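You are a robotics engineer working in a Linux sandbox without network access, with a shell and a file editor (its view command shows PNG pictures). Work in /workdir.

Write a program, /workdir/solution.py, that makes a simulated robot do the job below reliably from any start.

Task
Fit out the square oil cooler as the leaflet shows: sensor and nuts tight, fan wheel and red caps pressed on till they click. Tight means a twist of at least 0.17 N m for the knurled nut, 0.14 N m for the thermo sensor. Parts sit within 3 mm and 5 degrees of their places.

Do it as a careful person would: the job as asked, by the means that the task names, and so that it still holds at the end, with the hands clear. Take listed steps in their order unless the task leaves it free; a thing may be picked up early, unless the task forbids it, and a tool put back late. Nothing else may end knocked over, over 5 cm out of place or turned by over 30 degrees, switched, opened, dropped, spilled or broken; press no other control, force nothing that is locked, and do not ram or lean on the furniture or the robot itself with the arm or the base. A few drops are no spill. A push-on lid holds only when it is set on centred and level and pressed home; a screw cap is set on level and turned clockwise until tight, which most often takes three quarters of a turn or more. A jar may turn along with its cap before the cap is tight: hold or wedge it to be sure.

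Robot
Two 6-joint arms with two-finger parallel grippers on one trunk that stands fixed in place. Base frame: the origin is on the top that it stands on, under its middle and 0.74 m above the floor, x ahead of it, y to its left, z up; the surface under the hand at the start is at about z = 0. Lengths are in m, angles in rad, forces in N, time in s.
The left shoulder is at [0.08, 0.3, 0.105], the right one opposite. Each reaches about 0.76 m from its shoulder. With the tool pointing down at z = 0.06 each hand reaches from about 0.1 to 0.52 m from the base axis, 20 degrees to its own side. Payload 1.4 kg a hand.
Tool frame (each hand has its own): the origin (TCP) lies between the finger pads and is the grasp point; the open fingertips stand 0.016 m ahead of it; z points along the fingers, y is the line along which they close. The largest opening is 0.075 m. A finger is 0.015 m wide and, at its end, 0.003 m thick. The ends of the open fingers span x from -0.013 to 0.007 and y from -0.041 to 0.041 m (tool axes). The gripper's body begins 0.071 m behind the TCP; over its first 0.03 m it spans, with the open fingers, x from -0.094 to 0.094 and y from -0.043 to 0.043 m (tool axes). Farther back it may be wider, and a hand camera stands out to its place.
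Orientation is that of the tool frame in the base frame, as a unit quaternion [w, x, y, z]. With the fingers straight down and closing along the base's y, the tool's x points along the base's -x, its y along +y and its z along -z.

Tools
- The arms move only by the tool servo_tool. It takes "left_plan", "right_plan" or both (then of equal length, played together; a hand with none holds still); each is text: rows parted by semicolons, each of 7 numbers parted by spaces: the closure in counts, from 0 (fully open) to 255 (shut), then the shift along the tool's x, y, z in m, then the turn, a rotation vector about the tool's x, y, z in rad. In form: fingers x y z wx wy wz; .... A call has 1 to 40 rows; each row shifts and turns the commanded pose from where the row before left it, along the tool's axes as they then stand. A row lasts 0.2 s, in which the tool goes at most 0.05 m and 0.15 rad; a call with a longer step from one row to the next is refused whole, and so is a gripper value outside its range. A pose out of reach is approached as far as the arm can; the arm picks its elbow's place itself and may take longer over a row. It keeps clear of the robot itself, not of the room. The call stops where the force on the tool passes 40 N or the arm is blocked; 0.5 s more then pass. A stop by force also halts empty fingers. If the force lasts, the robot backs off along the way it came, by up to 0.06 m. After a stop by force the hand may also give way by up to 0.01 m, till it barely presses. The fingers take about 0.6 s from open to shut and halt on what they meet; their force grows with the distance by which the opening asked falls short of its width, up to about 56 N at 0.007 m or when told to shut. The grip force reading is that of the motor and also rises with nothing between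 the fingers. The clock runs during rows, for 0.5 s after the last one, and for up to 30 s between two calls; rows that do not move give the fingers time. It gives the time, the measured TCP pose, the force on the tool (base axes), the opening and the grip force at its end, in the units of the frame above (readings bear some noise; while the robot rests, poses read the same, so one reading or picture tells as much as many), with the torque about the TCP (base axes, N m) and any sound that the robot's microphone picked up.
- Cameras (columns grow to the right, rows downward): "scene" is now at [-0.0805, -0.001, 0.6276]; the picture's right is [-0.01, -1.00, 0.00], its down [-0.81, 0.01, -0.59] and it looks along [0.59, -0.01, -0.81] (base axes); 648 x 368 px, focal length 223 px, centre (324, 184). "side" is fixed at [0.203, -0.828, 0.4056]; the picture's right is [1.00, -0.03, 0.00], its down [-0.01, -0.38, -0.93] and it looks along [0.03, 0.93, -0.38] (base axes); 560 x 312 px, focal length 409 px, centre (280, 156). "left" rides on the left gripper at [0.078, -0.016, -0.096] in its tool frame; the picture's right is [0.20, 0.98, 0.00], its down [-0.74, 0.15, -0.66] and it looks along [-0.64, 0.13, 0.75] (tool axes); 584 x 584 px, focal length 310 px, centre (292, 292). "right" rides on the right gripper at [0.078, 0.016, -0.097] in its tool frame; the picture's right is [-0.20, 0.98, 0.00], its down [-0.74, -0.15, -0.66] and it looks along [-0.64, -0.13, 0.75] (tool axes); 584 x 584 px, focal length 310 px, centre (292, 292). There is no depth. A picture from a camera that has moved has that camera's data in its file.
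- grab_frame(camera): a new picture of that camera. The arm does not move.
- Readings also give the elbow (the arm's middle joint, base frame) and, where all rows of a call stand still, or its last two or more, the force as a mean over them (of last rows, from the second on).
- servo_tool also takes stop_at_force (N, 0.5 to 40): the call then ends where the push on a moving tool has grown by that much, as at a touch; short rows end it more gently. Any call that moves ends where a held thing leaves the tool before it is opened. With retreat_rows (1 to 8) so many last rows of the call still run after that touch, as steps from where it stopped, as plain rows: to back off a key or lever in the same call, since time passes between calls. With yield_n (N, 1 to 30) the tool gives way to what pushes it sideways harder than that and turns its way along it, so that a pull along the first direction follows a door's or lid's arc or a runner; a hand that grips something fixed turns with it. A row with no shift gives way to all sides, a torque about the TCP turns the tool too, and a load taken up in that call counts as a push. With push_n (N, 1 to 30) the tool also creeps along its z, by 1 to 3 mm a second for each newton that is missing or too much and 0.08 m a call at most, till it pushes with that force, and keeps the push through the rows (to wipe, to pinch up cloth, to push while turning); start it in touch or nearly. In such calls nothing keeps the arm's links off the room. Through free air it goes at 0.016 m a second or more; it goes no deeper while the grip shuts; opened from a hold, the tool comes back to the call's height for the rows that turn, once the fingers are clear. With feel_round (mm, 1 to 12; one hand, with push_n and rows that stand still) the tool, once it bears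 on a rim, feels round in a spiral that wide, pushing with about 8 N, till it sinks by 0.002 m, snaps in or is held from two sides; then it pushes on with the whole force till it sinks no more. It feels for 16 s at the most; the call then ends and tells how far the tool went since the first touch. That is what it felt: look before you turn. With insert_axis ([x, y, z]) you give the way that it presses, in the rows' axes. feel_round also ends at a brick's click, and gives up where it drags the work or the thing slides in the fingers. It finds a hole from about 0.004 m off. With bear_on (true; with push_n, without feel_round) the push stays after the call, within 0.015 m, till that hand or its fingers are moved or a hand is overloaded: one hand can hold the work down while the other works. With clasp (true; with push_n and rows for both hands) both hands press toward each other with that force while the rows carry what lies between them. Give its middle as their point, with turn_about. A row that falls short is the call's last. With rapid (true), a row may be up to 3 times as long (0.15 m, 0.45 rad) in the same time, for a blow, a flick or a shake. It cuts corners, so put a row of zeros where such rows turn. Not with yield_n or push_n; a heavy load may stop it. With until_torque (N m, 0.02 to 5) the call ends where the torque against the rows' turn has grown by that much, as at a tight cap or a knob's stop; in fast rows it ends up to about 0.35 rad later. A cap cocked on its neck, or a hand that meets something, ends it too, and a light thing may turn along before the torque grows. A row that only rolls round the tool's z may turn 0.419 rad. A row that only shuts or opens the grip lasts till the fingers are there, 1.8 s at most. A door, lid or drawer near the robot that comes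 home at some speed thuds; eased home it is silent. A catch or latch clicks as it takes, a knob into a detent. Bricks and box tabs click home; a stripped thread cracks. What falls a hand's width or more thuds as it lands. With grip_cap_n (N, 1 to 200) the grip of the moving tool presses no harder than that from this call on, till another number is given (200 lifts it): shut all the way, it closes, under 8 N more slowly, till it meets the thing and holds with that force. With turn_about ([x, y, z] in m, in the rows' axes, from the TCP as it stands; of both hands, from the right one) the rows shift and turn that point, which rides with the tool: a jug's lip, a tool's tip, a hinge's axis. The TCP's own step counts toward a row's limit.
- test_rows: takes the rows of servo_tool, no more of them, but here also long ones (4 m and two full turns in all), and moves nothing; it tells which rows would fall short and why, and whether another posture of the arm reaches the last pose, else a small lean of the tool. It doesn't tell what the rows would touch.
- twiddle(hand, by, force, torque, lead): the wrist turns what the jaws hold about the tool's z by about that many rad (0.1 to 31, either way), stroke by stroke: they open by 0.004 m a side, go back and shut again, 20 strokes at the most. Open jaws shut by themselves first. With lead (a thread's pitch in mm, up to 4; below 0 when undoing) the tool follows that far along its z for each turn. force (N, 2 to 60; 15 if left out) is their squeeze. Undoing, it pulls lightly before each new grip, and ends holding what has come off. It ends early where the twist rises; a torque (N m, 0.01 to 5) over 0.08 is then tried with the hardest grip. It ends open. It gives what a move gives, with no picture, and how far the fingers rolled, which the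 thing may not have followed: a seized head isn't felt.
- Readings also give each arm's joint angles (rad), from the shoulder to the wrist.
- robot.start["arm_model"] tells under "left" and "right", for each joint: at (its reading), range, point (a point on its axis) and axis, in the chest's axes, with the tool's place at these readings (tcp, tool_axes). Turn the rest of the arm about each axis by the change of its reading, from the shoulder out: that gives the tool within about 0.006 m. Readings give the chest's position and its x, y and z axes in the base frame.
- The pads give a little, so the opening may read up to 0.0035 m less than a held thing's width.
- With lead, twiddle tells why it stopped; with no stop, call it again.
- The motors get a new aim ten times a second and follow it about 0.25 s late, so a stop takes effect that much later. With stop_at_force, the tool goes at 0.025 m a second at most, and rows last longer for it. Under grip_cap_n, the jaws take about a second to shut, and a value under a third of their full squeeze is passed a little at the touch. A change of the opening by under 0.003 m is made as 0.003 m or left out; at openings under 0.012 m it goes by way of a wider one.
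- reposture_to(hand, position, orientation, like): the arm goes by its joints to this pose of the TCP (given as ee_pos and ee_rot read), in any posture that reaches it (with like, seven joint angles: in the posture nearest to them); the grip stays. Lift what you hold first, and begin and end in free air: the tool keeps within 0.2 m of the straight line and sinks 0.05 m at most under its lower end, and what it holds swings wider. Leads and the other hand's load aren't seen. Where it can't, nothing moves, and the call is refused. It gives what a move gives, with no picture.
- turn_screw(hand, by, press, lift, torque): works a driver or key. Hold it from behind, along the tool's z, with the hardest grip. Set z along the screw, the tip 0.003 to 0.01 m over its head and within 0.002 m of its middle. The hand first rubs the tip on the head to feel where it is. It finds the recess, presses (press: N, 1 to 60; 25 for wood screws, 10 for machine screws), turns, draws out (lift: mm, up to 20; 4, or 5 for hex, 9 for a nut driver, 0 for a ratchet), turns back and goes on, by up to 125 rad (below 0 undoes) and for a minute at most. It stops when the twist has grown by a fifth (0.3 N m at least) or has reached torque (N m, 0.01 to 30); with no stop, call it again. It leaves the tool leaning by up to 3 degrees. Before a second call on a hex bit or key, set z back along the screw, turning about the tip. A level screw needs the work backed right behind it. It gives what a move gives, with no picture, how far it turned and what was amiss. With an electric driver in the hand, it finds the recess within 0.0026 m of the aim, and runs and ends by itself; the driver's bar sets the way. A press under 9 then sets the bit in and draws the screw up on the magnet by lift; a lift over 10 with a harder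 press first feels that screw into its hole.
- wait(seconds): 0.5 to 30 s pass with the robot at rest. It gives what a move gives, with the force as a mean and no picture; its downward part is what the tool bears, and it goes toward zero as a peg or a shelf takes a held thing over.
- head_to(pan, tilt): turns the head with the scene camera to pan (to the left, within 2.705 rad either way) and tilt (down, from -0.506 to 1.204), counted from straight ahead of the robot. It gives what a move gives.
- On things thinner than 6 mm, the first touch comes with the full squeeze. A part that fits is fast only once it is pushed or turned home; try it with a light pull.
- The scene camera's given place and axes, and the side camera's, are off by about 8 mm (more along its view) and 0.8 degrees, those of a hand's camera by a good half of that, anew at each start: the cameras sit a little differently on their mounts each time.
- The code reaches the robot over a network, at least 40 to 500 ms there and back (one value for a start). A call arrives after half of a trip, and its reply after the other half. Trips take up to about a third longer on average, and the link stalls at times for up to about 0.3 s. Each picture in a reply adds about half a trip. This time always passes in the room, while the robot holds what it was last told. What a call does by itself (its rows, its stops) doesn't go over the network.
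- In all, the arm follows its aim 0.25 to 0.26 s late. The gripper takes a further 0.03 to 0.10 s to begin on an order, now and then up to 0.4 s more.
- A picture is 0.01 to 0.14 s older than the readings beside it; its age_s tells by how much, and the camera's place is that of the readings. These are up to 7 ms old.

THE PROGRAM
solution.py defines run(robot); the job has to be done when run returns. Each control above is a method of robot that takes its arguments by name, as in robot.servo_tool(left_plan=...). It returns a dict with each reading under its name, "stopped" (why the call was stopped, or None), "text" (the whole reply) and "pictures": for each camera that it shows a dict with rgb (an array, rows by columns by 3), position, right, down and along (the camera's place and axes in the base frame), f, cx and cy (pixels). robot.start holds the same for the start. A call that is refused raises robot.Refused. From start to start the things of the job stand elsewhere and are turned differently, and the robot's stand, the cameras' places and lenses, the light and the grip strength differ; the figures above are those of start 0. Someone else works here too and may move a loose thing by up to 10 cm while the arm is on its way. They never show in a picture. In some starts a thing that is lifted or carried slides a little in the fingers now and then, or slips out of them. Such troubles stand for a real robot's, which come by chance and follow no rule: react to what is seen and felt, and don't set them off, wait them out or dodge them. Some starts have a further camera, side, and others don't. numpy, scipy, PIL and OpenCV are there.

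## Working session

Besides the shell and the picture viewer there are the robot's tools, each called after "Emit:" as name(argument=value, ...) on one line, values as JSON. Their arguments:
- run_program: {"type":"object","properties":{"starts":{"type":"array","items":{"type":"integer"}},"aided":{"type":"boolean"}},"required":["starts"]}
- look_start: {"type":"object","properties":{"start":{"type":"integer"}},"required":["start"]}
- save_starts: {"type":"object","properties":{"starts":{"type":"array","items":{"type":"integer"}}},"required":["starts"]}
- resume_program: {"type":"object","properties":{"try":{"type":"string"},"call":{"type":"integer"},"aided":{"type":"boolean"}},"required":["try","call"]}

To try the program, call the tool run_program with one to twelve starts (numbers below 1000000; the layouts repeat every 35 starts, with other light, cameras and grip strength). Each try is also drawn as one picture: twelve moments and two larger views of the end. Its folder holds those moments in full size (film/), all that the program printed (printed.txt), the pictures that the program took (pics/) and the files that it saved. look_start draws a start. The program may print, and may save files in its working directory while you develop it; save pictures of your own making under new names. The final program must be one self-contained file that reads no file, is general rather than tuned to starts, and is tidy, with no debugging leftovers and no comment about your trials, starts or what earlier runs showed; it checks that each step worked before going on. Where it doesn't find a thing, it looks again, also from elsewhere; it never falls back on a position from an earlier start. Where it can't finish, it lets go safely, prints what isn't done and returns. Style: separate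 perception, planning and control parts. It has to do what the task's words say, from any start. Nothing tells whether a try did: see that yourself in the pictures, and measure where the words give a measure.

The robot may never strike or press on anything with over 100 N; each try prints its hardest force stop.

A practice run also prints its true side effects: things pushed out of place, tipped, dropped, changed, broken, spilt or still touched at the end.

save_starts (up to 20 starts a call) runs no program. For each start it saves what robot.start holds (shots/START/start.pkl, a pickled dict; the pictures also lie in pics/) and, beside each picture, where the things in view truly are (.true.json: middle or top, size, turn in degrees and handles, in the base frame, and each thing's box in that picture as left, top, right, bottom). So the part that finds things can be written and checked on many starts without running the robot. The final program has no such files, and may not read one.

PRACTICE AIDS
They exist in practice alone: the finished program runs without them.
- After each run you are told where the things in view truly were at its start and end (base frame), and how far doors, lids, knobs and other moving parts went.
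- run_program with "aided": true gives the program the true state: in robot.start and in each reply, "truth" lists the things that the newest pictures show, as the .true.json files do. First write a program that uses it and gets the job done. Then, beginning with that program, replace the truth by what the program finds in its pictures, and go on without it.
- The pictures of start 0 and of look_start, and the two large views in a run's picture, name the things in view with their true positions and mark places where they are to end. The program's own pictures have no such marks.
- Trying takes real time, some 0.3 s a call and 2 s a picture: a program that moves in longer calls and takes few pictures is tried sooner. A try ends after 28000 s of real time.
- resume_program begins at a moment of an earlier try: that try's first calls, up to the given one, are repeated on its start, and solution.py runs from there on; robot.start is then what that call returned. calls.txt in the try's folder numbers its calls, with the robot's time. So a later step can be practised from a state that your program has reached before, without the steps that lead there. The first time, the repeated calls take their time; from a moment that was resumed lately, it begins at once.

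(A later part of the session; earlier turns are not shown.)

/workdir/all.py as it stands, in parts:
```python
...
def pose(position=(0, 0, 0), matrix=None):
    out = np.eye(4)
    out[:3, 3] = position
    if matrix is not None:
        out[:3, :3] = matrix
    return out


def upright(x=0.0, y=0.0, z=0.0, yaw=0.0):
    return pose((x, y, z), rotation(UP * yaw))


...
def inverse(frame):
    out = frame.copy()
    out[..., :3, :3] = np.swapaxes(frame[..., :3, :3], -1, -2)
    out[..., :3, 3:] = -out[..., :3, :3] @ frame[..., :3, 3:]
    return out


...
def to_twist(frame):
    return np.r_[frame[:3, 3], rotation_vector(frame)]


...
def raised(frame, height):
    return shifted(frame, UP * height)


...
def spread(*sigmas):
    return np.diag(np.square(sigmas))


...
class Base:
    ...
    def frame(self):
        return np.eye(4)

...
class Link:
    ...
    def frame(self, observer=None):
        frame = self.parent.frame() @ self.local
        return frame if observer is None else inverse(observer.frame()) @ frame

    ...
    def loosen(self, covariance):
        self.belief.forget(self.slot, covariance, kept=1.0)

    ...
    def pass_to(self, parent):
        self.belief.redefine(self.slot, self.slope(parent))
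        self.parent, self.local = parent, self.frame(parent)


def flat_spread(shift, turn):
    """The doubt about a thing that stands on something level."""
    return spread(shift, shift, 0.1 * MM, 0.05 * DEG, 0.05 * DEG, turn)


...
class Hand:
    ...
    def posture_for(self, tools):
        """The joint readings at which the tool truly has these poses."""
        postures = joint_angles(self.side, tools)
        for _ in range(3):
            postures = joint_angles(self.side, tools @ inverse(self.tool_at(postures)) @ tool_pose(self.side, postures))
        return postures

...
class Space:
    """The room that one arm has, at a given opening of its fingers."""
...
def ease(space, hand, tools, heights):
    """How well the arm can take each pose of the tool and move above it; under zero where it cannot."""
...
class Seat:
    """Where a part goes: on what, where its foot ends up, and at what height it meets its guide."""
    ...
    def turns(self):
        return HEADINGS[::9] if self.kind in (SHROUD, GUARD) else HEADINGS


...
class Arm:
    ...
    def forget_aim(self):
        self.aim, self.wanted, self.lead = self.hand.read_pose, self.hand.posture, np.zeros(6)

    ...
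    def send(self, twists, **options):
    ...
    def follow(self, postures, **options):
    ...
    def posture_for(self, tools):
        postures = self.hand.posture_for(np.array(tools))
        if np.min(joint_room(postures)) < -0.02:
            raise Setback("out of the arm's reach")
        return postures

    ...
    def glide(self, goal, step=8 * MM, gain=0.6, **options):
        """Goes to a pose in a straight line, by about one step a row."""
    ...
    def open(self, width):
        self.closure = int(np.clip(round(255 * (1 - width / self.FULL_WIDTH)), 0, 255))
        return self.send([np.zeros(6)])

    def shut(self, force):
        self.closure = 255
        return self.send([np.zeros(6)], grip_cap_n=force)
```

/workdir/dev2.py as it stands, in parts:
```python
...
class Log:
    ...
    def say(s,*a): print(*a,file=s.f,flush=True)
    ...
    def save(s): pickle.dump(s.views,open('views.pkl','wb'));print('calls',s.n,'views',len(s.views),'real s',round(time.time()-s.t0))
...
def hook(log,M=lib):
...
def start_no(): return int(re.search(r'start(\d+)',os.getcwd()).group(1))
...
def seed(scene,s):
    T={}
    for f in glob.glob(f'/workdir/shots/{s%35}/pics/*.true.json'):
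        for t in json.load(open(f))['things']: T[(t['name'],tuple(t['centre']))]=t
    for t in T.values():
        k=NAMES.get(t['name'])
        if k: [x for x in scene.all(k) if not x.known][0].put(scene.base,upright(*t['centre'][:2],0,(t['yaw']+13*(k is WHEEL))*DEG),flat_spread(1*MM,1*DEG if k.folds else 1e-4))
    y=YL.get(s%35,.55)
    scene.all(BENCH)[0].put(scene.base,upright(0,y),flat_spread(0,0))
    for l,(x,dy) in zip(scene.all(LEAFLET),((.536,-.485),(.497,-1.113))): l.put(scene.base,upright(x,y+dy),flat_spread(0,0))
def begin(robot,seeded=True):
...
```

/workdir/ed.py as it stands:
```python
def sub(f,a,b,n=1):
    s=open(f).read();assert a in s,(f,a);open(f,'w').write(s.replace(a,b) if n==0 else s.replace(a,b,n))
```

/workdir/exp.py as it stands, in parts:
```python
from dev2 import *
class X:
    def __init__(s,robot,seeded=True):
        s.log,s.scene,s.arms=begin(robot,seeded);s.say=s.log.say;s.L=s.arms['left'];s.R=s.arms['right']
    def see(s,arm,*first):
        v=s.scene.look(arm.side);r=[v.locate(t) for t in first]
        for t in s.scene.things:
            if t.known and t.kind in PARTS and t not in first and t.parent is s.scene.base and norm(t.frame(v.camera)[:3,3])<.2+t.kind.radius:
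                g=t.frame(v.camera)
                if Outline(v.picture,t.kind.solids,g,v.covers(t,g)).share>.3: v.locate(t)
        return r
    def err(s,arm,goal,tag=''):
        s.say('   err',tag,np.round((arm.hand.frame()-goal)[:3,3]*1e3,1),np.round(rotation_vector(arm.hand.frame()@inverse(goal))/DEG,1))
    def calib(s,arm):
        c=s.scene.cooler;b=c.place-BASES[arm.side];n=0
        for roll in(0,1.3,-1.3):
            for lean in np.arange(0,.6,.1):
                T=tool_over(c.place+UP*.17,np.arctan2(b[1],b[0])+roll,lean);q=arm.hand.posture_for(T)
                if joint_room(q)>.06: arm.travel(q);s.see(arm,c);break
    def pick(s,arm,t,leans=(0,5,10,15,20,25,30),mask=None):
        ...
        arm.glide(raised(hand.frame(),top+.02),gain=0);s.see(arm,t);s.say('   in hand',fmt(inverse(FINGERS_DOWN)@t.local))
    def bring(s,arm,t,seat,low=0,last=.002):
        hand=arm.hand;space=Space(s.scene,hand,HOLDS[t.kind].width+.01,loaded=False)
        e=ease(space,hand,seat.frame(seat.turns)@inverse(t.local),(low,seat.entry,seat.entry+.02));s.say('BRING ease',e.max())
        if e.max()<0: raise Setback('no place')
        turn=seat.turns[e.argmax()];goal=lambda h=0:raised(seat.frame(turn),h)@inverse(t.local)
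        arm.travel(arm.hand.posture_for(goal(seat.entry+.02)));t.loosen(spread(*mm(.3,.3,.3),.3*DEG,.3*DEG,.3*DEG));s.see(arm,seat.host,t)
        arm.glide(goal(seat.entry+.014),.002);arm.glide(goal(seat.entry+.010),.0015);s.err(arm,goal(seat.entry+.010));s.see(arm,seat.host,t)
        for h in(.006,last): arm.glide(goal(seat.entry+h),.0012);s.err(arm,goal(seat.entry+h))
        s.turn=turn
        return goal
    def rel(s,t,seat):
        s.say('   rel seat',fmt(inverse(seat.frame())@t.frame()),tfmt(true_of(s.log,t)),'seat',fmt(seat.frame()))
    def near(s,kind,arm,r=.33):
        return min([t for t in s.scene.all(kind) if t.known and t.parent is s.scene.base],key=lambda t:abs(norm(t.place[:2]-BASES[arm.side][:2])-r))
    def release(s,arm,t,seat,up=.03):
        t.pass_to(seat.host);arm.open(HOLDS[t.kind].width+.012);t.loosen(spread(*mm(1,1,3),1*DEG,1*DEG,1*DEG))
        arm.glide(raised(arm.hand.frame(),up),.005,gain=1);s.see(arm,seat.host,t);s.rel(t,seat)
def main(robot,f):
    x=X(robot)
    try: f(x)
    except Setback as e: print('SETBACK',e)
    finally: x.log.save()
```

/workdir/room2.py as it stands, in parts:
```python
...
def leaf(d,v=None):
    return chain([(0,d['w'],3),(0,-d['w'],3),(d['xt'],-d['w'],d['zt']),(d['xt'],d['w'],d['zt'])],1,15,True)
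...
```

View /workdir/v/a.png

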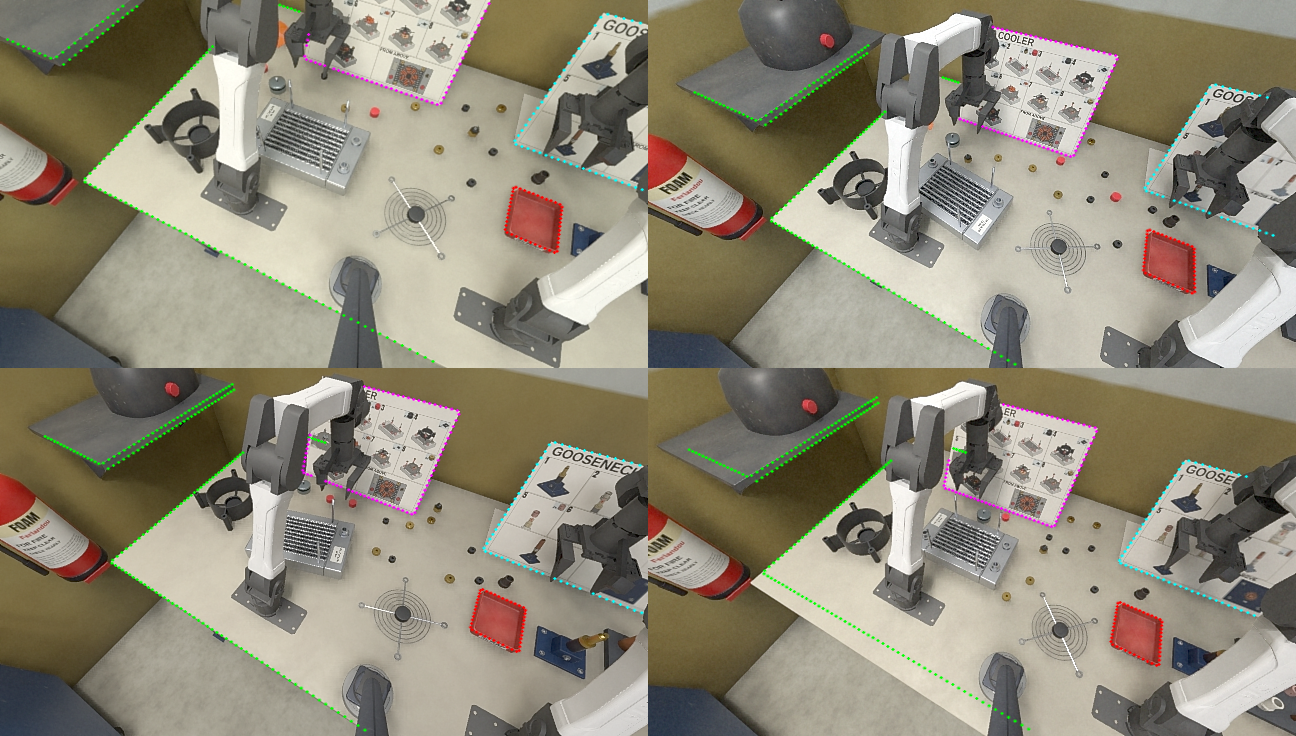

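```bash
cd /workdir
python - <<'EOF'
from ed import sub
sub('dev2.py','''upright(0,y),flat''','''upright(-.05*(s%35 in(14,27)),y),flat''')
sub('dev2.py','''((.536,-.485),(.497,-1.113))''','''json.load(open('/workdir/leaf.json'))[str(s%35)]''')
s=open('exp.py').read()
s=s[:s.index('def main')]+'''    def mark(s,tag):
        s.scene.robot=None
        for a in s.arms.values(): a.robot=None
        pickle.dump((s.scene,s.arms,s.keep),open(f'ck{s.log.n}.pkl','wb'));s.wire();s.say('MARK',tag,s.log.n)
    def wire(s):
        s.scene.robot=s.log
        for a in s.arms.values(): a.robot=s.log
        s.L=s.arms['left'];s.R=s.arms['right']
    def load(s,robot,run,n):
        s.log=Log(robot);hook(s.log);s.log.n=n;s.say=s.log.say;s.scene,s.arms,s.keep=pickle.load(open(f'/workdir/runs/{run}/ck{n}.pkl','rb'));s.wire()
def main(robot,f,*ck):
    if ck: x=X.__new__(X);x.load(robot,*ck)
    else: x=X(robot);x.keep={}
    try: f(x)
    except Setback as e: print('SETBACK',e)
    finally: x.log.save()
'''
s=s.replace("def bring(s,arm,t,seat,low=0,last=.002):","def bring(s,arm,t,seat,low=0,last=.002,arc=False):").replace("turn=seat.turns[e.argmax()];","turn=seat.turns[longest(e)[0] if arc else e.argmax()];")
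s=s.replace("class X:",'''def longest(e):
    ok=e>0;n=len(e);runs=[next((k for k in range(n) if not ok[(i-k)%n]),n) for i in range(n)];i=int(np.argmax(runs));return i,runs[i]-1
Z=np.zeros(6)
class X:
    def placeable(s,arm,kind,seat,low=0):
        space=Space(s.scene,arm.hand,HOLDS[kind].width+.01)
        def mask(G):
            f=lambda g:ease(space,arm.hand,seat.frame(seat.turns)@g,(low,seat.entry,seat.entry+.02)).max()
            return np.array([f(g) for g in G]) if kind in(SHROUD,GUARD) else f(G[0])
        return mask
    def fetch(s,arm,seat,low=0,**k):
        t=s.near(seat.kind,arm);s.pick(arm,t,(0,5,10,15,20,25,30,35,40),s.placeable(arm,seat.kind,seat,low));goal=s.bring(arm,t,seat,low,**k);s.see(arm,seat.host,t);s.rel(t,seat);s.keep.update(t=t,seat=seat,turn=s.turn);s.mark('over '+t.kind.name);return t,goal
    def enter(s,arm,t,seat,goal,depth=6):
        for h in np.arange(0,-depth-1,-3):
            arm.glide(goal(seat.entry+h*MM),.0012,gain=.6*(h==0));s.err(arm,goal(seat.entry+h*MM),h)
        s.see(arm,seat.host,t);s.rel(t,seat)
        if (arm.hand.frame()-goal(seat.entry))[2,3]>-2.5*MM:
            arm.send([Z]*10,push_n=6,feel_round=3);arm.forget_aim();s.see(arm,seat.host,t);s.rel(t,seat)
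    def screw(s,arm,t,seat,n=12,force=25,torque=.3):
        hand=arm.hand;g=inverse(t.local);w=HOLDS[t.kind].width+.009
        e=ease(Space(s.scene,hand,w,loaded=False),hand,seat.frame(seat.turns)@g,(0,.005));i,k=longest(e);s.say('ARC',i,k)
        if t.kind.folds: k=k//6*6
        A=seat.turns[i]-np.arange(k+1)*10*DEG
        for j in range(n):
            h=(inverse(seat.frame())@t.frame())[2,3]
            r=arm.follow(arm.posture_for([raised(seat.frame(a),h-.002)@g for a in A[1:]]),until_torque=torque)
            arm.send([Z]*2);t.loosen(spread(*mm(.5,.5,1),.01,.01,.05));s.see(arm,seat.host,t);s.rel(t,seat);s.keep.update(A=A,g=g);s.mark('stroke')
            if r['cut short']: return
            t.pass_to(seat.host);arm.open(w);h=(inverse(seat.frame())@t.frame())[2,3]
            arm.follow(arm.posture_for([raised(seat.frame(a),h+.001)@g for a in A[::-1]]));arm.glide(raised(seat.frame(A[0]),h)@g);s.err(arm,raised(seat.frame(A[0]),h)@g)
            arm.shut(force);t.pass_to(hand)''')
open('exp.py','w').write(s)
EOF
cat > solution.py <<'EOF'
import sys; sys.path.insert(0,'/workdir')
from exp import *
def job(x):
    L=x.L;c=x.scene.cooler;x.calib(L)
    if start_no() in(27,):
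        seat=Seat(SENSOR,c,mm(*SENSOR_BOSS,48),.0074);t,goal=x.fetch(L,seat,arc=True);x.enter(L,t,seat,goal)
        x.screw(L,t,seat);return
    for k in CORNERS[:4 if start_no()==13 else 0]:
        seat=Seat(SPACER,c,mm(*k,45),.093);t,goal=x.fetch(L,seat,.014);x.enter(L,t,seat,goal)
        L.glide(goal(.05),.004,gain=0);x.err(L,goal(.05));L.glide(goal(.014),.004,gain=0);x.err(L,goal(.014))
        t.put(c,pose(seat.place),flat_spread(.5*MM,1e-4));x.release(L,t,seat,.1)
    seat=Seat(SHROUD,c,mm(0,0,57),.081);t,goal=x.fetch(L,seat,last=.004);x.enter(L,t,seat,goal,9)
def run(robot): main(robot,job)
EOF
```

```text
(no output)
```

Emit:
run_program(starts=[27,13,8], aided=true)

```text
start 27: the program ran to its end; ended at 193 s after 89 calls; force stops 0; side effects: fan switch is still touched; picture: runs/010_start27/film.png
truly, at the start (base frame, m): square oil cooler middle [0.275, 0.24, 0.069], turned -90.0 degrees; fan shroud middle [0.169, 0.539, 0.03], turned -77.0 degrees; fan motor middle [0.419, 0.248, 0.02], turned 15.0 degrees; fan guard middle [0.169, -0.089, 0.009], turned -2.0 degrees; rubber spacer middle [0.325, -0.144, 0.006], turned -96.0 degrees; rubber spacer middle [0.442, 0.024, 0.006], turned 81.0 degrees; rubber spacer middle [0.416, -0.037, 0.006], turned 128.0 degrees; rubber spacer middle [0.463, -0.106, 0.006], turned 125.0 degrees; fan wheel middle [0.521, 0.585, 0.012], turned -40.0 degrees; knurled nut middle [0.563, -0.101, 0.008], turned 112.0 degrees; knurled nut middle [0.546, -0.017, 0.008], turned -22.0 degrees; knurled nut middle [0.187, 0.066, 0.008], turned -27.0 degrees; knurled nut middle [0.263, 0.026, 0.008], turned -70.0 degrees; port cap middle [0.299, 0.452, 0.008], turned 113.0 degrees; port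 cap middle [0.452, 0.181, 0.008], turned -4.0 degrees; thermo sensor middle [0.381, 0.026, 0.018], turned -144.0 degrees
truly, at the end (base frame, m): square oil cooler middle [0.275, 0.24, 0.069], turned -90.0 degrees; fan shroud middle [0.169, 0.539, 0.03], turned -77.0 degrees; fan motor middle [0.419, 0.248, 0.02], turned 15.0 degrees; fan guard middle [0.169, -0.089, 0.009], turned -2.0 degrees; rubber spacer middle [0.325, -0.144, 0.006], turned -96.0 degrees; rubber spacer middle [0.442, 0.024, 0.006], turned 81.0 degrees; rubber spacer middle [0.416, -0.037, 0.006], turned 128.0 degrees; rubber spacer middle [0.463, -0.106, 0.006], turned 125.0 degrees; fan wheel middle [0.521, 0.585, 0.012], turned -40.0 degrees; knurled nut middle [0.563, -0.101, 0.008], turned 112.0 degrees; knurled nut middle [0.546, -0.017, 0.008], turned -22.0 degrees; knurled nut middle [0.187, 0.066, 0.008], turned -27.0 degrees; knurled nut middle [0.263, 0.026, 0.008], turned -70.0 degrees; port cap middle [0.452, 0.181, 0.008], turned -4.0 degrees; thermo sensor middle [0.315, 0.126, 0.065], turned -39.0 degrees; burnt insulator middle [0.37, -0.26, 0.016], turned 90.0 degrees
calls 89 views 18 real s 336

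start 13: the program ran to its end; ended at 138 s after 80 calls; force stops 0; side effects: none; picture: runs/010_start13/film.png
truly, at the start (base frame, m): square oil cooler middle [0.275, 0.24, 0.069], turned -90.0 degrees; fan shroud middle [0.238, 0.546, 0.03], turned 110.0 degrees; fan motor middle [0.424, 0.485, 0.02], turned -59.0 degrees; fan guard middle [0.169, -0.062, 0.009], turned 66.0 degrees; rubber spacer middle [0.398, 0.039, 0.006], turned -147.0 degrees; rubber spacer middle [0.402, -0.006, 0.006], turned -111.0 degrees; rubber spacer middle [0.307, -0.151, 0.006], turned 176.0 degrees; rubber spacer middle [0.624, -0.058, 0.006], turned -164.0 degrees; fan wheel middle [0.431, 0.624, 0.012], turned -101.0 degrees; knurled nut middle [0.323, -0.03, 0.008], turned 163.0 degrees; knurled nut middle [0.406, -0.084, 0.008], turned -44.0 degrees; knurled nut middle [0.435, 0.112, 0.008], turned 73.0 degrees; knurled nut middle [0.484, -0.053, 0.008], turned 118.0 degrees; port cap middle [0.506, 0.514, 0.008], turned -21.0 degrees; port cap middle [0.414, 0.23, 0.008], turned 167.0 degrees; thermo sensor middle [0.433, 0.395, 0.018], turned -26.0 degrees
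truly, at the end (base frame, m): square oil cooler middle [0.275, 0.24, 0.069], turned -90.0 degrees; fan shroud middle [0.238, 0.546, 0.03], turned 110.0 degrees; fan motor middle [0.424, 0.485, 0.02], turned -59.0 degrees; fan guard middle [0.169, -0.062, 0.009], turned 66.0 degrees; rubber spacer middle [0.347, 0.168, 0.051], turned -40.0 degrees; rubber spacer middle [0.346, 0.312, 0.051], turned 0.0 degrees; rubber spacer middle [0.203, 0.312, 0.051], turned -56.0 degrees; rubber spacer middle [0.624, -0.058, 0.006], turned -164.0 degrees; fan wheel middle [0.431, 0.624, 0.012], turned -101.0 degrees; knurled nut middle [0.323, -0.03, 0.008], turned 163.0 degrees; knurled nut middle [0.406, -0.084, 0.008], turned -44.0 degrees; knurled nut middle [0.435, 0.112, 0.008], turned 73.0 degrees; knurled nut middle [0.484, -0.053, 0.008], turned 118.0 degrees; port cap middle [0.506, 0.514, 0.008], turned -21.0 degrees; port cap middle [0.414, 0.23, 0.008], turned 167.0 degrees; thermo sensor middle [0.433, 0.395, 0.018], turned -26.0 degrees
SETBACK no grasp
calls 80 views 25 real s 277

start 8: the program ran to its end; ended at 34 s after 26 calls; force stops 0; side effects: fan shroud is still touched; picture: runs/010_start8/film.png
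truly, at the start (base frame, m): square oil cooler middle [0.29, 0.301, 0.069], turned -11.0 degrees; fan shroud middle [0.293, 0.533, 0.03], turned 94.0 degrees; fan motor middle [0.485, 0.349, 0.02], turned -92.0 degrees; fan guard middle [0.209, -0.115, 0.009], turned 68.0 degrees; rubber spacer middle [0.633, -0.064, 0.006], turned 10.0 degrees; rubber spacer middle [0.42, -0.094, 0.006], turned -93.0 degrees; rubber spacer middle [0.45, -0.22, 0.006], turned 138.0 degrees; rubber spacer middle [0.464, 0.054, 0.006], turned 100.0 degrees; fan wheel middle [0.49, 0.567, 0.012], turned 173.0 degrees; knurled nut middle [0.226, 0.122, 0.008], turned 27.0 degrees; knurled nut middle [0.192, 0.031, 0.008], turned -175.0 degrees; knurled nut middle [0.412, 0.079, 0.008], turned -41.0 degrees; knurled nut middle [0.518, -0.196, 0.008], turned 134.0 degrees; port cap middle [0.162, 0.123, 0.008], turned -143.0 degrees; port cap middle [0.344, 0.143, 0.008], turned 15.0 degrees; thermo sensor middle [0.306, 0.084, 0.018], turned -23.0 degrees
truly, at the end (base frame, m): square oil cooler middle [0.29, 0.301, 0.069], turned -11.0 degrees; fan shroud middle [0.29, 0.301, 0.158], turned 80.0 degrees; fan motor middle [0.485, 0.349, 0.02], turned -92.0 degrees; fan guard middle [0.209, -0.115, 0.009], turned 68.0 degrees; rubber spacer middle [0.633, -0.064, 0.006], turned 10.0 degrees; rubber spacer middle [0.42, -0.094, 0.006], turned -93.0 degrees; rubber spacer middle [0.45, -0.22, 0.006], turned 138.0 degrees; rubber spacer middle [0.464, 0.054, 0.006], turned 100.0 degrees; fan wheel middle [0.49, 0.567, 0.012], turned 173.0 degrees; knurled nut middle [0.226, 0.122, 0.008], turned 27.0 degrees; knurled nut middle [0.192, 0.031, 0.008], turned -175.0 degrees; knurled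 nut middle [0.412, 0.079, 0.008], turned -41.0 degrees; knurled nut middle [0.518, -0.196, 0.008], turned 134.0 degrees; port cap middle [0.162, 0.123, 0.008], turned -143.0 degrees; port cap middle [0.344, 0.143, 0.008], turned 15.0 degrees; thermo sensor middle [0.306, 0.084, 0.018], turned -23.0 degrees
calls 26 views 9 real s 61
```

```bash
cd /workdir && sed -n '/MARK over/,$p' runs/010_start27/out.txt | grep -E "ARC|rel seat|until|servo 2 |push_n|MARK|NO" | sed 's/seat (3.*//' | cut -c1-260; echo; sed -n '/PICK/,$p' runs/010_start8/out.txt | grep -vE "pic left|motor|wheel" | cut -c1-190
```

```text
MARK over thermo sensor 19
#20 t34 l servo 2  p [314.2 124.8  83.4] F [1.1, -0.5, 1.5] [0.05, 0.03, -0.04] w 22.7 28.2 
   rel seat (0.0 0.1 3.2 | tilt 0.0 0.1 yaw 50.1) true [315. 126.] z[52. 87.] tilt 0 yaw -39.0 
ARC 5 14
#24 t43 l servo 24 {'until_torque': 0.3} p [314.2 124.6  78.1] F [3.3, -3.0, 1.8] [0.04, 0.05, 0.09] w 22.7 28.6 
#25 t44 l servo 2  p [314.2 124.7  78. ] F [2.7, -0.9, 0.3] [0.0, 0.09, 0.06] w 22.7 28.8 
   rel seat (-0.3 0.8 4.1 | tilt -0.8 -0.6 yaw -68.4) true [315. 126.] z[51. 86.] tilt 0 yaw -158.0 
MARK stroke 26
#31 t60 l servo 24 {'until_torque': 0.3} p [315.2 125.6  77.1] F [3.1, -1.2, 2.1] [0.04, 0.04, 0.06] w 22.7 22.6 
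#32 t61 l servo 2  p [315.2 125.6  77. ] F [2.2, -1.3, 2.3] [0.07, 0.13, 0.01] w 22.7 22.3 
   rel seat (-0.4 0.7 3.3 | tilt -0.4 0.3 yaw 171.4) true [315. 126.] z[51. 86.] tilt 0 yaw 81.0 
MARK stroke 33
#38 t77 l servo 24 {'until_torque': 0.3} p [314.2 124.6  76.8] F [1.5, 0.1, 0.9] [-0.15, -0.11, 0.04] w 22.7 22.9 
#39 t78 l servo 2  p [314.2 124.6  76.8] F [2.0, -1.1, 1.0] [-0.08, -0.01, 0.04] w 22.7 23.1 
   rel seat (-0.4 0.8 2.8 | tilt 0.1 -0.2 yaw 51.9) true [315. 126.] z[50. 85.] tilt 0 yaw -38.0 
MARK stroke 40
#45 t93 l servo 24 {'until_torque': 0.3} p [314.  124.2  76.1] F [2.2, -1.6, 1.4] [-0.12, -0.11, 0.06] w 22.7 24.1 
#46 t95 l servo 2  p [314.  124.2  76.1] F [3.0, -1.0, 1.6] [-0.07, 0.01, 0.04] w 22.7 24.4 
   rel seat (-0.7 1.4 3.0 | tilt -0.2 -0.8 yaw -67.1) true [315. 126.] z[50. 85.] tilt 0 yaw -158.0 
MARK stroke 47
#52 t110 l servo 24 {'until_torque': 0.3} p [315.4 125.9  76.9] F [2.7, -1.4, 1.5] [0.0, -0.04, 0.03] w 22.7 22.6 
#53 t112 l servo 2  p [315.3 125.9  76.9] F [2.9, -0.5, 0.6] [0.02, 0.05, 0.07] w 22.7 22.4 
   rel seat (-1.3 2.0 2.9 | tilt 0.2 -0.9 yaw 174.8) true [315. 126.] z[49. 84.] tilt 0 yaw 82.0 
MARK stroke 54
#59 t127 l servo 24 {'until_torque': 0.3} p [314.9 125.5  76.9] F [2.0, -1.1, 1.5] [-0.02, -0.13, 0.04] w 22.7 23.9 
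#60 t128 l servo 2  p [315.  125.6  76.9] F [1.8, -0.6, 1.3] [-0.06, 0.01, 0.02] w 22.7 24.5 
   rel seat (-0.8 1.7 1.9 | tilt -0.2 -1.2 yaw 54.2) true [315. 126.] z[49. 84.] tilt 0 yaw -38.0 
MARK stroke 61
#66 t144 l servo 24 {'until_torque': 0.3} p [315.3 126.1  76.6] F [-1.2, 1.4, -0.4] [0.02, -0.02, 0.11] w 22.7 24.3 
#67 t145 l servo 2  p [315.4 126.1  76.7] F [1.7, 0.9, -0.3] [-0.03, 0.12, 0.05] w 22.7 24.3 
   rel seat (-0.7 1.0 1.3 | tilt -0.4 -0.4 yaw -68.4) true [315. 126.] z[48. 83.] tilt 0 yaw -158.0 
MARK stroke 68
#73 t161 l servo 24 {'until_torque': 0.3} p [314.3 125.   74.9] F [2.2, -1.5, 2.0] [-0.04, 0.04, 0.08] w 22.7 22.9 
#74 t162 l servo 2  p [314.2 125.   74.9] F [2.7, -0.3, 1.8] [-0.05, 0.08, 0.09] w 22.7 22.9 
   rel seat (-1.1 2.3 1.8 | tilt 0.0 -1.3 yaw 174.3) true [315. 126.] z[48. 83.] tilt 0 yaw 82.0 
MARK stroke 75
#80 t178 l servo 24 {'until_torque': 0.3} p [314.3 124.8  76.6] F [3.3, -1.3, 1.8] [0.04, 0.13, 0.33] w 22.7 22.5 
#81 t180 l servo 2  p [314.3 124.7  76.6] F [3.3, -1.5, 1.0] [-0.03, 0.11, 0.25] w 22.7 22.0 
   rel seat (-0.5 1.0 0.2 | tilt -0.6 -0.9 yaw 54.5) true [315. 126.] z[47. 82.] tilt 0 yaw -37.0 
MARK stroke 82
#87 t191 l servo 24 {'until_torque': 0.3} p [312.3 124.6  75.4] F [1.3, -0.5, 1.3] [-0.06, 0.03, 0.1] w 23.4 22.7 ['stopped in row 3 (left hand): the torque grew by the amount asked; the commanded pose is now the measured one']
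#88 t192 l servo 2  p [312.4 124.8  75.4] F [1.4, -0.5, 1.2] [-0.04, 0.05, 0.17] w 23.4 22.5 
   rel seat (0.2 -0.7 -0.8 | tilt -0.7 0.5 yaw 50.1) true [315. 126.] z[47. 82.] tilt 0 yaw -39.0 
MARK stroke 89

PICK fan shroud lean 10 ease 0.6374265241448392
#5 t11 l servo 17  p [295.  470.9 106.4] F [0.5, 0.4, 1.8] [-0.03, 0.03, -0.05] w 24.8 0.1 
    fan shroud ok sup 0.64 share 0.79 sur 1.4 d[4.9 1.5 1.4] (292.8 533.3 0.0 | tilt -0.0 -0.0 yaw 93.5) true [293. 533.] z[ 0. 60.] tilt 0 yaw 94.0
#7 t13 l servo 3  p [290.9 475.6  88.5] F [0.2, 0.0, 1.3] [-0.05, 0.01, 0.02] w 24.8 0.1 
   err  [0.7 0.5 1.6] [-0.  -0.3 -0.2]
    fan shroud ok sup 0.60 share 0.76 sur 0.9 d[ 0.4 -0.3  0.5] (292.9 533.3 0.0 | tilt 0.0 -0.0 yaw 93.5) true [293. 533.] z[ 0. 60.] tilt 0 yaw 94.0
#9 t15 l servo 6  p [289.5 476.3  64.1] F [-0.1, -0.5, 1.3] [-0.03, 0.0, -0.01] w 24.8 0.1 
   err  [-0.7  0.5 -0.1] [-0.  -0.2  0.1]
#10 t16 l servo 3  p [289.8 476.4  57.7] F [-0.6, -0.3, 1.8] [-0.06, 0.04, 0.0] w 24.8 0.1 
   err  [-0.5  0.6 -1.4] [-0.   0.4 -0. ]
#11 t17 l servo 1 {'grip_cap_n': 50} p [289.7 476.   57.5] F [-1.1, -0.5, 2.8] [-0.17, 0.0, 0.09] w 4.5 53.2 
   err  [-0.6  0.2 -1.5] [-0.   0.6  0.3]
   in hand (-4.3 68.1 -52.6 | tilt 9.3 0.0 yaw 89.7)
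#12 t19 l servo 6  p [287.7 473.3  93.9] F [-1.0, 0.9, -3.1] [-0.04, -0.04, -0.03] w 4.4 53.8 
    fan shroud ok sup 0.61 share 0.65 sur 0.4 d[ 0.4 -0.9  0.8] (290.9 531.6 36.8 | tilt 1.0 0.1 yaw 92.7) true [291. 533.] z[34. 97.] tilt 1 yaw 93.0
   in hand (-3.3 68.5 -51.9 | tilt 9.3 -0.4 yaw 89.0)
BRING ease 0.6142064820260889
#14 t23 l servo 16  p [274.6 232.5 212.5] F [0.0, 0.8, -1.0] [-0.15, -0.01, -0.01] w 4.4 54.6 
    oil cooler ok sup 0.62 share 0.26 sur 1.5 d[ 0.6 -2.5  0.3] (289.8 300.8 -0.0 | tilt -0.0 0.0 yaw -10.5) true [290. 301.] z[  0. 138.] tilt 0 yaw -11.0
    fan shroud ok sup 0.55 share 0.65 sur 0.3 d[0.1 0.  0.1] (290.4 302.1 157.6 | tilt -0.1 -0.3 yaw 79.4) true [291. 303.] z[156. 217.] tilt 0 yaw 79.0
#16 t25 l servo 4  p [274.9 231.2 206.3] F [1.5, 0.1, 0.8] [-0.04, 0.06, -0.01] w 4.4 53.9 
#17 t26 l servo 3  p [274.2 231.8 202.6] F [2.4, -1.6, 0.0] [-0.04, 0.08, 0.03] w 4.4 53.9 
   err  [-0.1  0.3 -0.7] [0.2 0.2 0.2]
    oil cooler ok sup 0.61 share 0.25 sur 1.0 d[ 0.3 -0.1  0.2] (289.7 300.8 -0.0 | tilt -0.0 0.0 yaw -10.5) true [290. 301.] z[  0. 138.] tilt 0 yaw -11.0
    fan shroud ok sup 0.55 share 0.65 sur 0.4 d[0. 0. 0.] (289.1 301.7 147.3 | tilt 0.3 -0.1 yaw 79.7) true [290. 302.] z[145. 207.] tilt 1 yaw 80.0
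#19 t28 l servo 4  p [274.5 231.7 199.2] F [2.2, -0.6, 0.7] [-0.1, 0.03, 0.01] w 4.4 54.4 
   err  [ 0.1  0.6 -0.3] [ 0.1 -0.1  0.2]
#20 t29 l servo 2  p [273.8 231.3 197.3] F [1.9, -0.3, 1.7] [-0.06, 0.04, -0.03] w 4.4 54.4 
   err  [-0.6  0.2 -0.2] [ 0.1 -0.1  0. ]
    oil cooler ok sup 0.62 share 0.25 sur 1.9 d[0.2 0.  0.1] (289.7 300.9 -0.0 | tilt -0.0 0.0 yaw -10.5) true [290. 301.] z[  0. 138.] tilt 0 yaw -11.0
    fan shroud ok sup 0.54 share 0.65 sur 0.3 d[0. 0. 0.] (289.2 301.6 141.9 | tilt -0.1 0.0 yaw 79.7) true [289. 302.] z[140. 201.] tilt 0 yaw 80.0
   rel seat (-0.6 0.6 84.9 | tilt -0.1 0.0 yaw 90.2) true [289. 302.] z[140. 201.] tilt 0 yaw 80.0 seat (289.7 300.9 57.0 | tilt -0.0 0.0 yaw -10.5)
MARK over fan shroud 21
#22 t31 l servo 4  p [274.3 231.  194. ] F [2.0, 0.4, 0.3] [-0.1, 0.08, -0.04] w 4.4 54.1 
   err 0 [0.1 0.4 0.6] [-0.  -0.1  0.1]
#23 t32 l servo 3  p [274.2 230.9 190.6] F [2.4, 0.1, 0.4] [-0.07, 0.06, -0.04] w 4.4 54.3 
   err -3 [-0.   0.2  0.2] [-0.1 -0.1  0.1]
#24 t33 l servo 3  p [274.6 230.4 188.1] F [1.5, -0.1, 0.5] [-0.15, 0.02, -0.02] w 4.4 53.7 
   err -6 [ 0.4 -0.3  0.7] [-0.1 -0.2  0.1]
#25 t34 l servo 3  p [274.2 230.7 185.1] F [1.6, -0.7, -0.7] [-0.09, 0.05, -0.07] w 4.4 54.7 
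   err -9 [-0.  -0.   0.8] [-0.1 -0.1  0.1]
    oil cooler ok sup 0.64 share 0.24 sur 0.9 d[-0.3 -0.2  0.1] (289.7 300.9 -0.0 | tilt -0.0 0.0 yaw -10.5) true [290. 301.] z[  0. 138.] tilt 0 yaw -11.0
    fan shroud ok sup 0.53 share 0.65 sur 0.4 d[0. 0. 0.] (290.0 301.0 129.5 | tilt -0.1 0.2 yaw 79.7) true [290. 301.] z[128. 189.] tilt 0 yaw 80.0
   rel seat (0.3 0.2 72.5 | tilt -0.1 0.1 yaw 90.2) true [290. 301.] z[128. 189.] tilt 0 yaw 80.0 seat (289.7 300.9 57.0 | tilt -0.0 0.0 yaw -10.5)
```

```bash
cd /workdir && grep -E "PICK|BRING|rel seat|push_n|err -|err 0|NO|heard" runs/010_start13/out.txt | sed 's/ seat ([0-9][0-9][0-9].*//' | cut -c1-260
```

```text
PICK rubber spacer lean 10 ease 0.6202240400784111
BRING ease 0.6131635992204182
   rel seat (-0.6 -0.4 95.3 | tilt 0.0 0.1 yaw 49.9) true [345. 169.] z[141. 153.] tilt 0 yaw -41.0
   err 0 [0.3 0.3 0.9] [-0. -0. -0.]
   err -3 [0.1 0.1 0.8] [-0.2 -0.3 -0.2]
   err -6 [ 0.4 -0.1  3.3] [-0.3 -0.6 -0. ]
   rel seat (0.1 0.6 90.5 | tilt -0.4 -0.6 yaw 49.9) true [346. 169.] z[136. 149.] tilt 1 yaw -41.0
   rel seat (0.2 0.2 -0.0 | tilt -0.5 -0.2 yaw -0.0) true [347. 168.] z[45. 57.] tilt 0 yaw -40.0
PICK rubber spacer lean 5 ease 0.35420109835377916
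BRING ease 0.3978766265576625
   rel seat (-0.9 -0.6 95.1 | tilt -0.1 0.1 yaw 90.2) true [345. 313.] z[140. 153.] tilt 1 yaw 0.0
   err 0 [0.2 0.5 0.9] [-0.1 -0.   0.2]
   err -3 [ 0.4 -0.1  0.8] [ 0.1 -0.   0.1]
   err -6 [ 0.1 -0.4  0. ] [ 0.3 -0.2 -0.1]
   rel seat (0.1 0.2 87.2 | tilt 0.2 -0.3 yaw 90.0) true [346. 312.] z[133. 145.] tilt 2 yaw 0.0
   rel seat (-0.3 0.1 -0.7 | tilt -0.1 -0.3 yaw -0.0) true [346. 312.] z[45. 57.] tilt 0 yaw 0.0
PICK rubber spacer lean 15 ease 0.4296080328798469
BRING ease 0.35890216940931674
   rel seat (-1.0 -0.0 94.4 | tilt -0.1 -0.0 yaw 30.3) true [202. 313.] z[139. 152.] tilt 2 yaw -55.0
   err 0 [-0.8  0.5 -0.3] [-0.   0.1 -0. ]
   err -3 [-0.2  0.7 -0.1] [ 0.  -0.2  0.2]
   err -6 [-0.2  0.8  0.2] [ 0.  -0.2  0.1]
   rel seat (-0.7 -0.0 87.0 | tilt -0.2 -0.1 yaw 30.0) true [202. 312.] z[132. 145.] tilt 2 yaw -56.0
   rel seat (-0.4 -0.5 1.0 | tilt -0.0 -0.4 yaw -0.0) true [203. 312.] z[45. 57.] tilt 0 yaw -56.0
```

```bash
cd /workdir
grep MARK runs/010_start13/out.txt; cat > solution.py <<'EOF'
import sys; sys.path.insert(0,'/workdir')
from exp import *
def strip(x):
    L=x.L;c=x.scene.cooler;t,seat=x.keep['t'],x.keep['seat']
    for f,tq in((25,.5),(25,None),(56,.6),(56,1.),(56,None)):
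        L.shut(f);a=L.aim
        L.send([[0,0,0,0,0,.02]]*(12 if tq else 16),**(dict(until_torque=tq) if tq else {}));L.send([Z]*2);x.say('rolled',to_twist(inverse(a)@L.hand.read_pose)[5]);x.see(L,c,t);x.rel(t,seat)
        L.forget_aim()
def lower(x,t,goal,hs):
    for h in hs: x.L.glide(goal(h*MM),.003,gain=0);x.err(x.L,goal(h*MM),h)
def job(x):
    L=x.L;c=x.scene.cooler;t,seat=x.keep['t'],x.keep['seat'];goal=lambda h=0:raised(seat.frame(x.keep['turn']),h)@inverse(t.local)
    x.enter(L,t,seat,goal);lower(x,t,goal,(14,));t.put(c,pose(seat.place),flat_spread(.5*MM,1e-4));x.release(L,t,seat,.1)
    seat=Seat(SHROUD,c,mm(0,0,57),.081);t,goal=x.fetch(L,seat,last=.004);x.enter(L,t,seat,goal,9);lower(x,t,goal,(55,30,5,0,-3));x.release(L,t,seat);sh=t
    seat=Seat(MOTOR,c,mm(0,0,61),.010);t,goal=x.fetch(L,seat,last=.004);x.enter(L,t,seat,goal,6);lower(x,t,goal,(1,-2,-4));x.release(L,t,seat)
    try:
        seat=Seat(WHEEL,c,mm(0,0,89),.012);t,goal=x.fetch(L,seat,last=.004);x.enter(L,t,seat,goal,6);lower(x,t,goal,np.arange(2,-27,-4));x.see(L,c,t);x.rel(t,seat);lower(x,t,goal,(0,));x.release(L,t,seat)
    except Setback as e: print(e)
    seat=Seat(GUARD,c,mm(0,0,117),.021);t,goal=x.fetch(L,seat,last=.004);x.enter(L,t,seat,goal,9);lower(x,t,goal,(5,0,-2));x.release(L,t,seat)
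    seat=Seat(NUT,c,mm(-72,72,121),.017);t,goal=x.fetch(L,seat,arc=True);x.enter(L,t,seat,goal,6);x.screw(L,t,seat,8)
def run(robot):
    if start_no()==27: main(robot,strip,'010_start27',89)
    else: main(robot,job,'010_start13',71)
EOF
```

```text
MARK over rubber spacer 19
MARK over rubber spacer 45
MARK over rubber spacer 71
```

Emit:
resume_program(try="010_start27", call=89, aided=true)

```text
start 27: the program ran to its end; ended at 227 s after 20 calls; force stops 0; side effects: fan switch is still touched; picture: runs/011_start27/film.png
truly, at the start (base frame, m): square oil cooler middle [0.275, 0.24, 0.069], turned -90.0 degrees; fan shroud middle [0.169, 0.539, 0.03], turned -77.0 degrees; fan motor middle [0.419, 0.248, 0.02], turned 15.0 degrees; fan guard middle [0.169, -0.089, 0.009], turned -2.0 degrees; rubber spacer middle [0.325, -0.144, 0.006], turned -96.0 degrees; rubber spacer middle [0.442, 0.024, 0.006], turned 81.0 degrees; rubber spacer middle [0.416, -0.037, 0.006], turned 128.0 degrees; rubber spacer middle [0.463, -0.106, 0.006], turned 125.0 degrees; fan wheel middle [0.521, 0.585, 0.012], turned -40.0 degrees; knurled nut middle [0.563, -0.101, 0.008], turned 112.0 degrees; knurled nut middle [0.546, -0.017, 0.008], turned -22.0 degrees; knurled nut middle [0.187, 0.066, 0.008], turned -27.0 degrees; knurled nut middle [0.263, 0.026, 0.008], turned -70.0 degrees; port cap middle [0.299, 0.452, 0.008], turned 113.0 degrees; port cap middle [0.452, 0.181, 0.008], turned -4.0 degrees; thermo sensor middle [0.381, 0.026, 0.018], turned -144.0 degrees
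truly, at the end (base frame, m): square oil cooler middle [0.275, 0.24, 0.069], turned -90.0 degrees; fan shroud middle [0.169, 0.539, 0.03], turned -77.0 degrees; fan motor middle [0.419, 0.248, 0.02], turned 15.0 degrees; fan guard middle [0.169, -0.089, 0.009], turned -2.0 degrees; rubber spacer middle [0.325, -0.144, 0.006], turned -96.0 degrees; rubber spacer middle [0.442, 0.024, 0.006], turned 81.0 degrees; rubber spacer middle [0.416, -0.037, 0.006], turned 128.0 degrees; rubber spacer middle [0.463, -0.106, 0.006], turned 125.0 degrees; fan wheel middle [0.521, 0.585, 0.012], turned -40.0 degrees; knurled nut middle [0.563, -0.101, 0.008], turned 112.0 degrees; knurled nut middle [0.546, -0.017, 0.008], turned -22.0 degrees; knurled nut middle [0.187, 0.066, 0.008], turned -27.0 degrees; knurled nut middle [0.263, 0.026, 0.008], turned -70.0 degrees; port cap middle [0.452, 0.181, 0.008], turned -4.0 degrees; thermo sensor middle [0.315, 0.126, 0.065], turned -40.0 degrees; burnt insulator middle [0.37, -0.26, 0.016], turned 90.0 degrees
calls 109 views 5 real s 69
```

Emit:
resume_program(try="010_start13", call=71, aided=true)

```text
start 13: the program crashed; ended at 132 s after 5 calls; force stops 0; side effects: fan pad2 is still touched; picture: runs/012_start13/film.png
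truly, at the start (base frame, m): square oil cooler middle [0.275, 0.24, 0.069], turned -90.0 degrees; fan shroud middle [0.238, 0.546, 0.03], turned 110.0 degrees; fan motor middle [0.424, 0.485, 0.02], turned -59.0 degrees; fan guard middle [0.169, -0.062, 0.009], turned 66.0 degrees; rubber spacer middle [0.398, 0.039, 0.006], turned -147.0 degrees; rubber spacer middle [0.402, -0.006, 0.006], turned -111.0 degrees; rubber spacer middle [0.307, -0.151, 0.006], turned 176.0 degrees; rubber spacer middle [0.624, -0.058, 0.006], turned -164.0 degrees; fan wheel middle [0.431, 0.624, 0.012], turned -101.0 degrees; knurled nut middle [0.323, -0.03, 0.008], turned 163.0 degrees; knurled nut middle [0.406, -0.084, 0.008], turned -44.0 degrees; knurled nut middle [0.435, 0.112, 0.008], turned 73.0 degrees; knurled nut middle [0.484, -0.053, 0.008], turned 118.0 degrees; port cap middle [0.506, 0.514, 0.008], turned -21.0 degrees; port cap middle [0.414, 0.23, 0.008], turned 167.0 degrees; thermo sensor middle [0.433, 0.395, 0.018], turned -26.0 degrees
truly, at the end (base frame, m): square oil cooler middle [0.275, 0.24, 0.069], turned -90.0 degrees; fan shroud middle [0.238, 0.546, 0.03], turned 110.0 degrees; fan motor middle [0.424, 0.485, 0.02], turned -59.0 degrees; fan guard middle [0.169, -0.062, 0.009], turned 66.0 degrees; rubber spacer middle [0.347, 0.168, 0.051], turned -40.0 degrees; rubber spacer middle [0.346, 0.312, 0.051], turned 0.0 degrees; rubber spacer middle [0.202, 0.312, 0.066], turned -56.0 degrees; rubber spacer middle [0.624, -0.058, 0.006], turned -164.0 degrees; fan wheel middle [0.431, 0.624, 0.012], turned -101.0 degrees; knurled nut middle [0.323, -0.03, 0.008], turned 163.0 degrees; knurled nut middle [0.406, -0.084, 0.008], turned -44.0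 degrees; knurled nut middle [0.435, 0.112, 0.008], turned 73.0 degrees; knurled nut middle [0.484, -0.053, 0.008], turned 118.0 degrees; port cap middle [0.506, 0.514, 0.008], turned -21.0 degrees; port cap middle [0.414, 0.23, 0.008], turned 167.0 degrees; thermo sensor middle [0.433, 0.395, 0.018], turned -26.0 degrees
calls 76 views 1 real s 20
Traceback (most recent call last):
  File "solution.py", line 23, in run
    else: main(robot,job,'010_start13',71)
          ~~~~^^^^^^^^^^^^^^^^^^^^^^^^^^^^
  File "/workdir/exp.py", line 97, in main
    try: f(x)
         ~^^^
  File "solution.py", line 13, in job
    x.enter(L,t,seat,goal);lower(x,t,goal,(14,));t.put(c,pose(seat.place),flat_spread(.5*MM,1e-4));x.release(L,t,seat,.1)
                                                                                                   ~~~~~~~~~^^^^^^^^^^^^^
  File "/workdir/exp.py", line 82, in release
    t.pass_to(seat.host);arm.open(HOLDS[t.kind].width+.012);t.loosen(spread(*mm(1,1,3),1*DEG,1*DEG,1*DEG))
                                  ~~~~~^^^^^^^^
KeyError: Kind(name='rubber spacer', count=4, radius=np.float64(0.01), height=np.float64(0.012), folds=0, solids=[Tube(x=np.float64(0.0), y=np.float64(0.0), radius=np.float64(0.009949999999999999), low=np.float64(0.0005), high=np.float64(0.0115), bore=np.float64(0.0034500000000000004), edges={'t': 0, 'h': 0, 's': -1, 'f': -1}, gap=0.002)], bulks=[Bulk(middle=array([0.  , 0.  , 0.01]), half=array([0.  , 0.  , 0.01]), rounding=0.01)], balls=array([[ 0.  ,  0.  ,  0.01,  0.01],
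       [-0.  ,  0.  ,  0.01,  0.01],
       [-0.  , -0.  ,  0.01,  0.01],
       [ 0.  , -0.  ,  0.01,  0.01]]))
```

```bash
cd /workdir && python - <<'EOF'
from ed import sub
sub('exp.py',"'rb'));s.wire()","""'rb'));s.wire()
        K={k.name:k for k in PARTS+FIXTURES}
        for t in s.scene.things+[v for v in s.keep.values() if hasattr(v,'kind')]: t.kind=K[t.kind.name]""")
EOF
grep -vE "pic left" runs/011_start27/out.txt | sed 's/ seat ([0-9][0-9][0-9].*//; s/the commanded.*//' | cut -c1-220
```

```text
#90 t194 l servo 1 {'grip_cap_n': 25} p [312.4 124.8  75.3] F [1.4, -0.4, 0.4] [-0.02, -0.05, 0.19] w 23.4 23.1 
#91 t199 l servo 12 {'until_torque': 0.5} p [313.6 124.3  75.6] F [-1.8, 0.7, 0.4] [-0.03, 0.0, 0.52] w 25.0 27.7 
#92 t200 l servo 2  p [313.6 124.3  75.6] F [-1.0, 1.0, -0.8] [-0.08, -0.02, 0.46] w 25.0 27.9 
rolled 0.18454185361552333
    oil cooler ok sup 0.65 share 0.35 sur 1.1 d[-0.2 -0.   0.7] (275.2 240.0 -0.0 | tilt 0.0 -0.0 yaw -89.9) 
    thermo sensor NO sup 0.74 share 0.83 sur 7.4 d[0. 0. 0.] (316.4 124.8 47.3 | tilt 0.0 1.3 yaw -50.2) 
   rel seat (1.2 1.1 -0.7 | tilt -1.3 0.0 yaw 39.8) None
#94 t202 l servo 1 {'grip_cap_n': 25} p [313.6 124.3  75.6] F [-0.1, 2.0, 0.0] [-0.04, 0.02, 0.45] w 25.0 27.1 
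#95 t206 l servo 16  p [313.  125.   75.5] F [-0.5, 1.2, -0.2] [-0.13, 0.09, 0.33] w 25.6 28.1 
#96 t207 l servo 2  p [313.1 124.9  75.5] F [0.4, 0.3, 0.4] [-0.02, -0.02, 0.29] w 25.6 28.2 
rolled 0.3457766800019858
    oil cooler ok sup 0.59 share 0.36 sur 0.9 d[0.  0.3 0. ] (275.1 240.0 -0.0 | tilt 0.0 -0.0 yaw -89.9) 
    thermo sensor ok sup 0.46 share 0.90 sur 2.2 d[-0.4 -0.6  0.3] (314.4 125.5 47.8 | tilt 0.8 0.8 yaw -70.0) 
   rel seat (0.5 -0.9 -0.2 | tilt -0.8 0.8 yaw 20.0) None
#98 t209 l servo 1 {'grip_cap_n': 56} p [312.9 125.1  75.5] F [-1.1, 1.3, 0.3] [-0.08, -0.02, 0.24] w 25.6 49.8 
#99 t213 l servo 12 {'until_torque': 0.6} p [314.9 122.7  75.4] F [0.9, -1.9, 3.6] [0.01, -0.01, -0.14] w 24.0 42.3 
#100 t214 l servo 2  p [314.9 122.5  75.5] F [1.8, -1.1, 0.9] [-0.02, 0.07, -0.15] w 23.7 49.9 
rolled 0.2873034359491121
    oil cooler ok sup 0.59 share 0.33 sur 0.8 d[-0.3 -0.4  0.4] (275.1 240.0 -0.0 | tilt 0.0 -0.0 yaw -89.9) 
    thermo sensor ok sup 0.53 share 0.78 sur 4.6 d[-1.  -0.2 -0.2] (315.7 123.8 47.6 | tilt 0.8 0.5 yaw -87.4) 
   rel seat (2.3 0.5 -0.4 | tilt -0.5 0.8 yaw 2.5) None
#102 t216 l servo 1 {'grip_cap_n': 56} p [314.9 122.5  75.5] F [3.4, -1.3, 2.5] [-0.05, 0.09, -0.19] w 23.4 49.9 
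#103 t219 l servo 12 {'until_torque': 1.0} p [315.  120.8  75.5] F [4.0, -1.8, 2.3] [-0.11, 0.22, 0.54] w 22.4 43.8 
#104 t220 l servo 2  p [315.  120.8  75.5] F [4.3, -1.4, 3.6] [-0.12, 0.18, 0.48] w 22.4 43.7 
rolled 0.17210554052362373
    oil cooler ok sup 0.58 share 0.33 sur 0.9 d[-0.3  0.6  0.2] (275.1 240.1 -0.0 | tilt 0.0 -0.0 yaw -89.9) 
    thermo sensor ok sup 0.69 share 0.71 sur 5.4 d[-0.9 -0.4  0.2] (315.7 123.0 47.8 | tilt 0.2 0.8 yaw -97.8) 
   rel seat (3.1 0.5 -0.2 | tilt -0.9 0.2 yaw -7.9) None
#106 t222 l servo 1 {'grip_cap_n': 56} p [315.  120.8  75.5] F [4.1, -1.8, 2.8] [-0.09, 0.17, 0.5] w 22.4 44.2 
#107 t226 l servo 16  p [313.7 120.1  75.7] F [0.9, -1.7, 1.0] [-0.09, -0.06, 0.9] w 24.3 50.7 
#108 t227 l servo 2  p [313.8 120.   75.7] F [1.5, -1.0, 1.3] [-0.15, -0.14, 0.84] w 24.3 51.7 
rolled 0.2831216069139201
    oil cooler ok sup 0.58 share 0.33 sur 1.1 d[-1.  -0.2  0.5] (275.1 240.1 -0.0 | tilt 0.0 -0.0 yaw -89.9) 
    thermo sensor NO sup 0.42 share 0.77 sur 4.2 d[0. 0. 0.] (315.3 121.8 48.1 | tilt 0.1 1.4 yaw -113.9) 
   rel seat (4.3 0.1 0.2 | tilt -1.4 0.1 yaw -24.0) None
```

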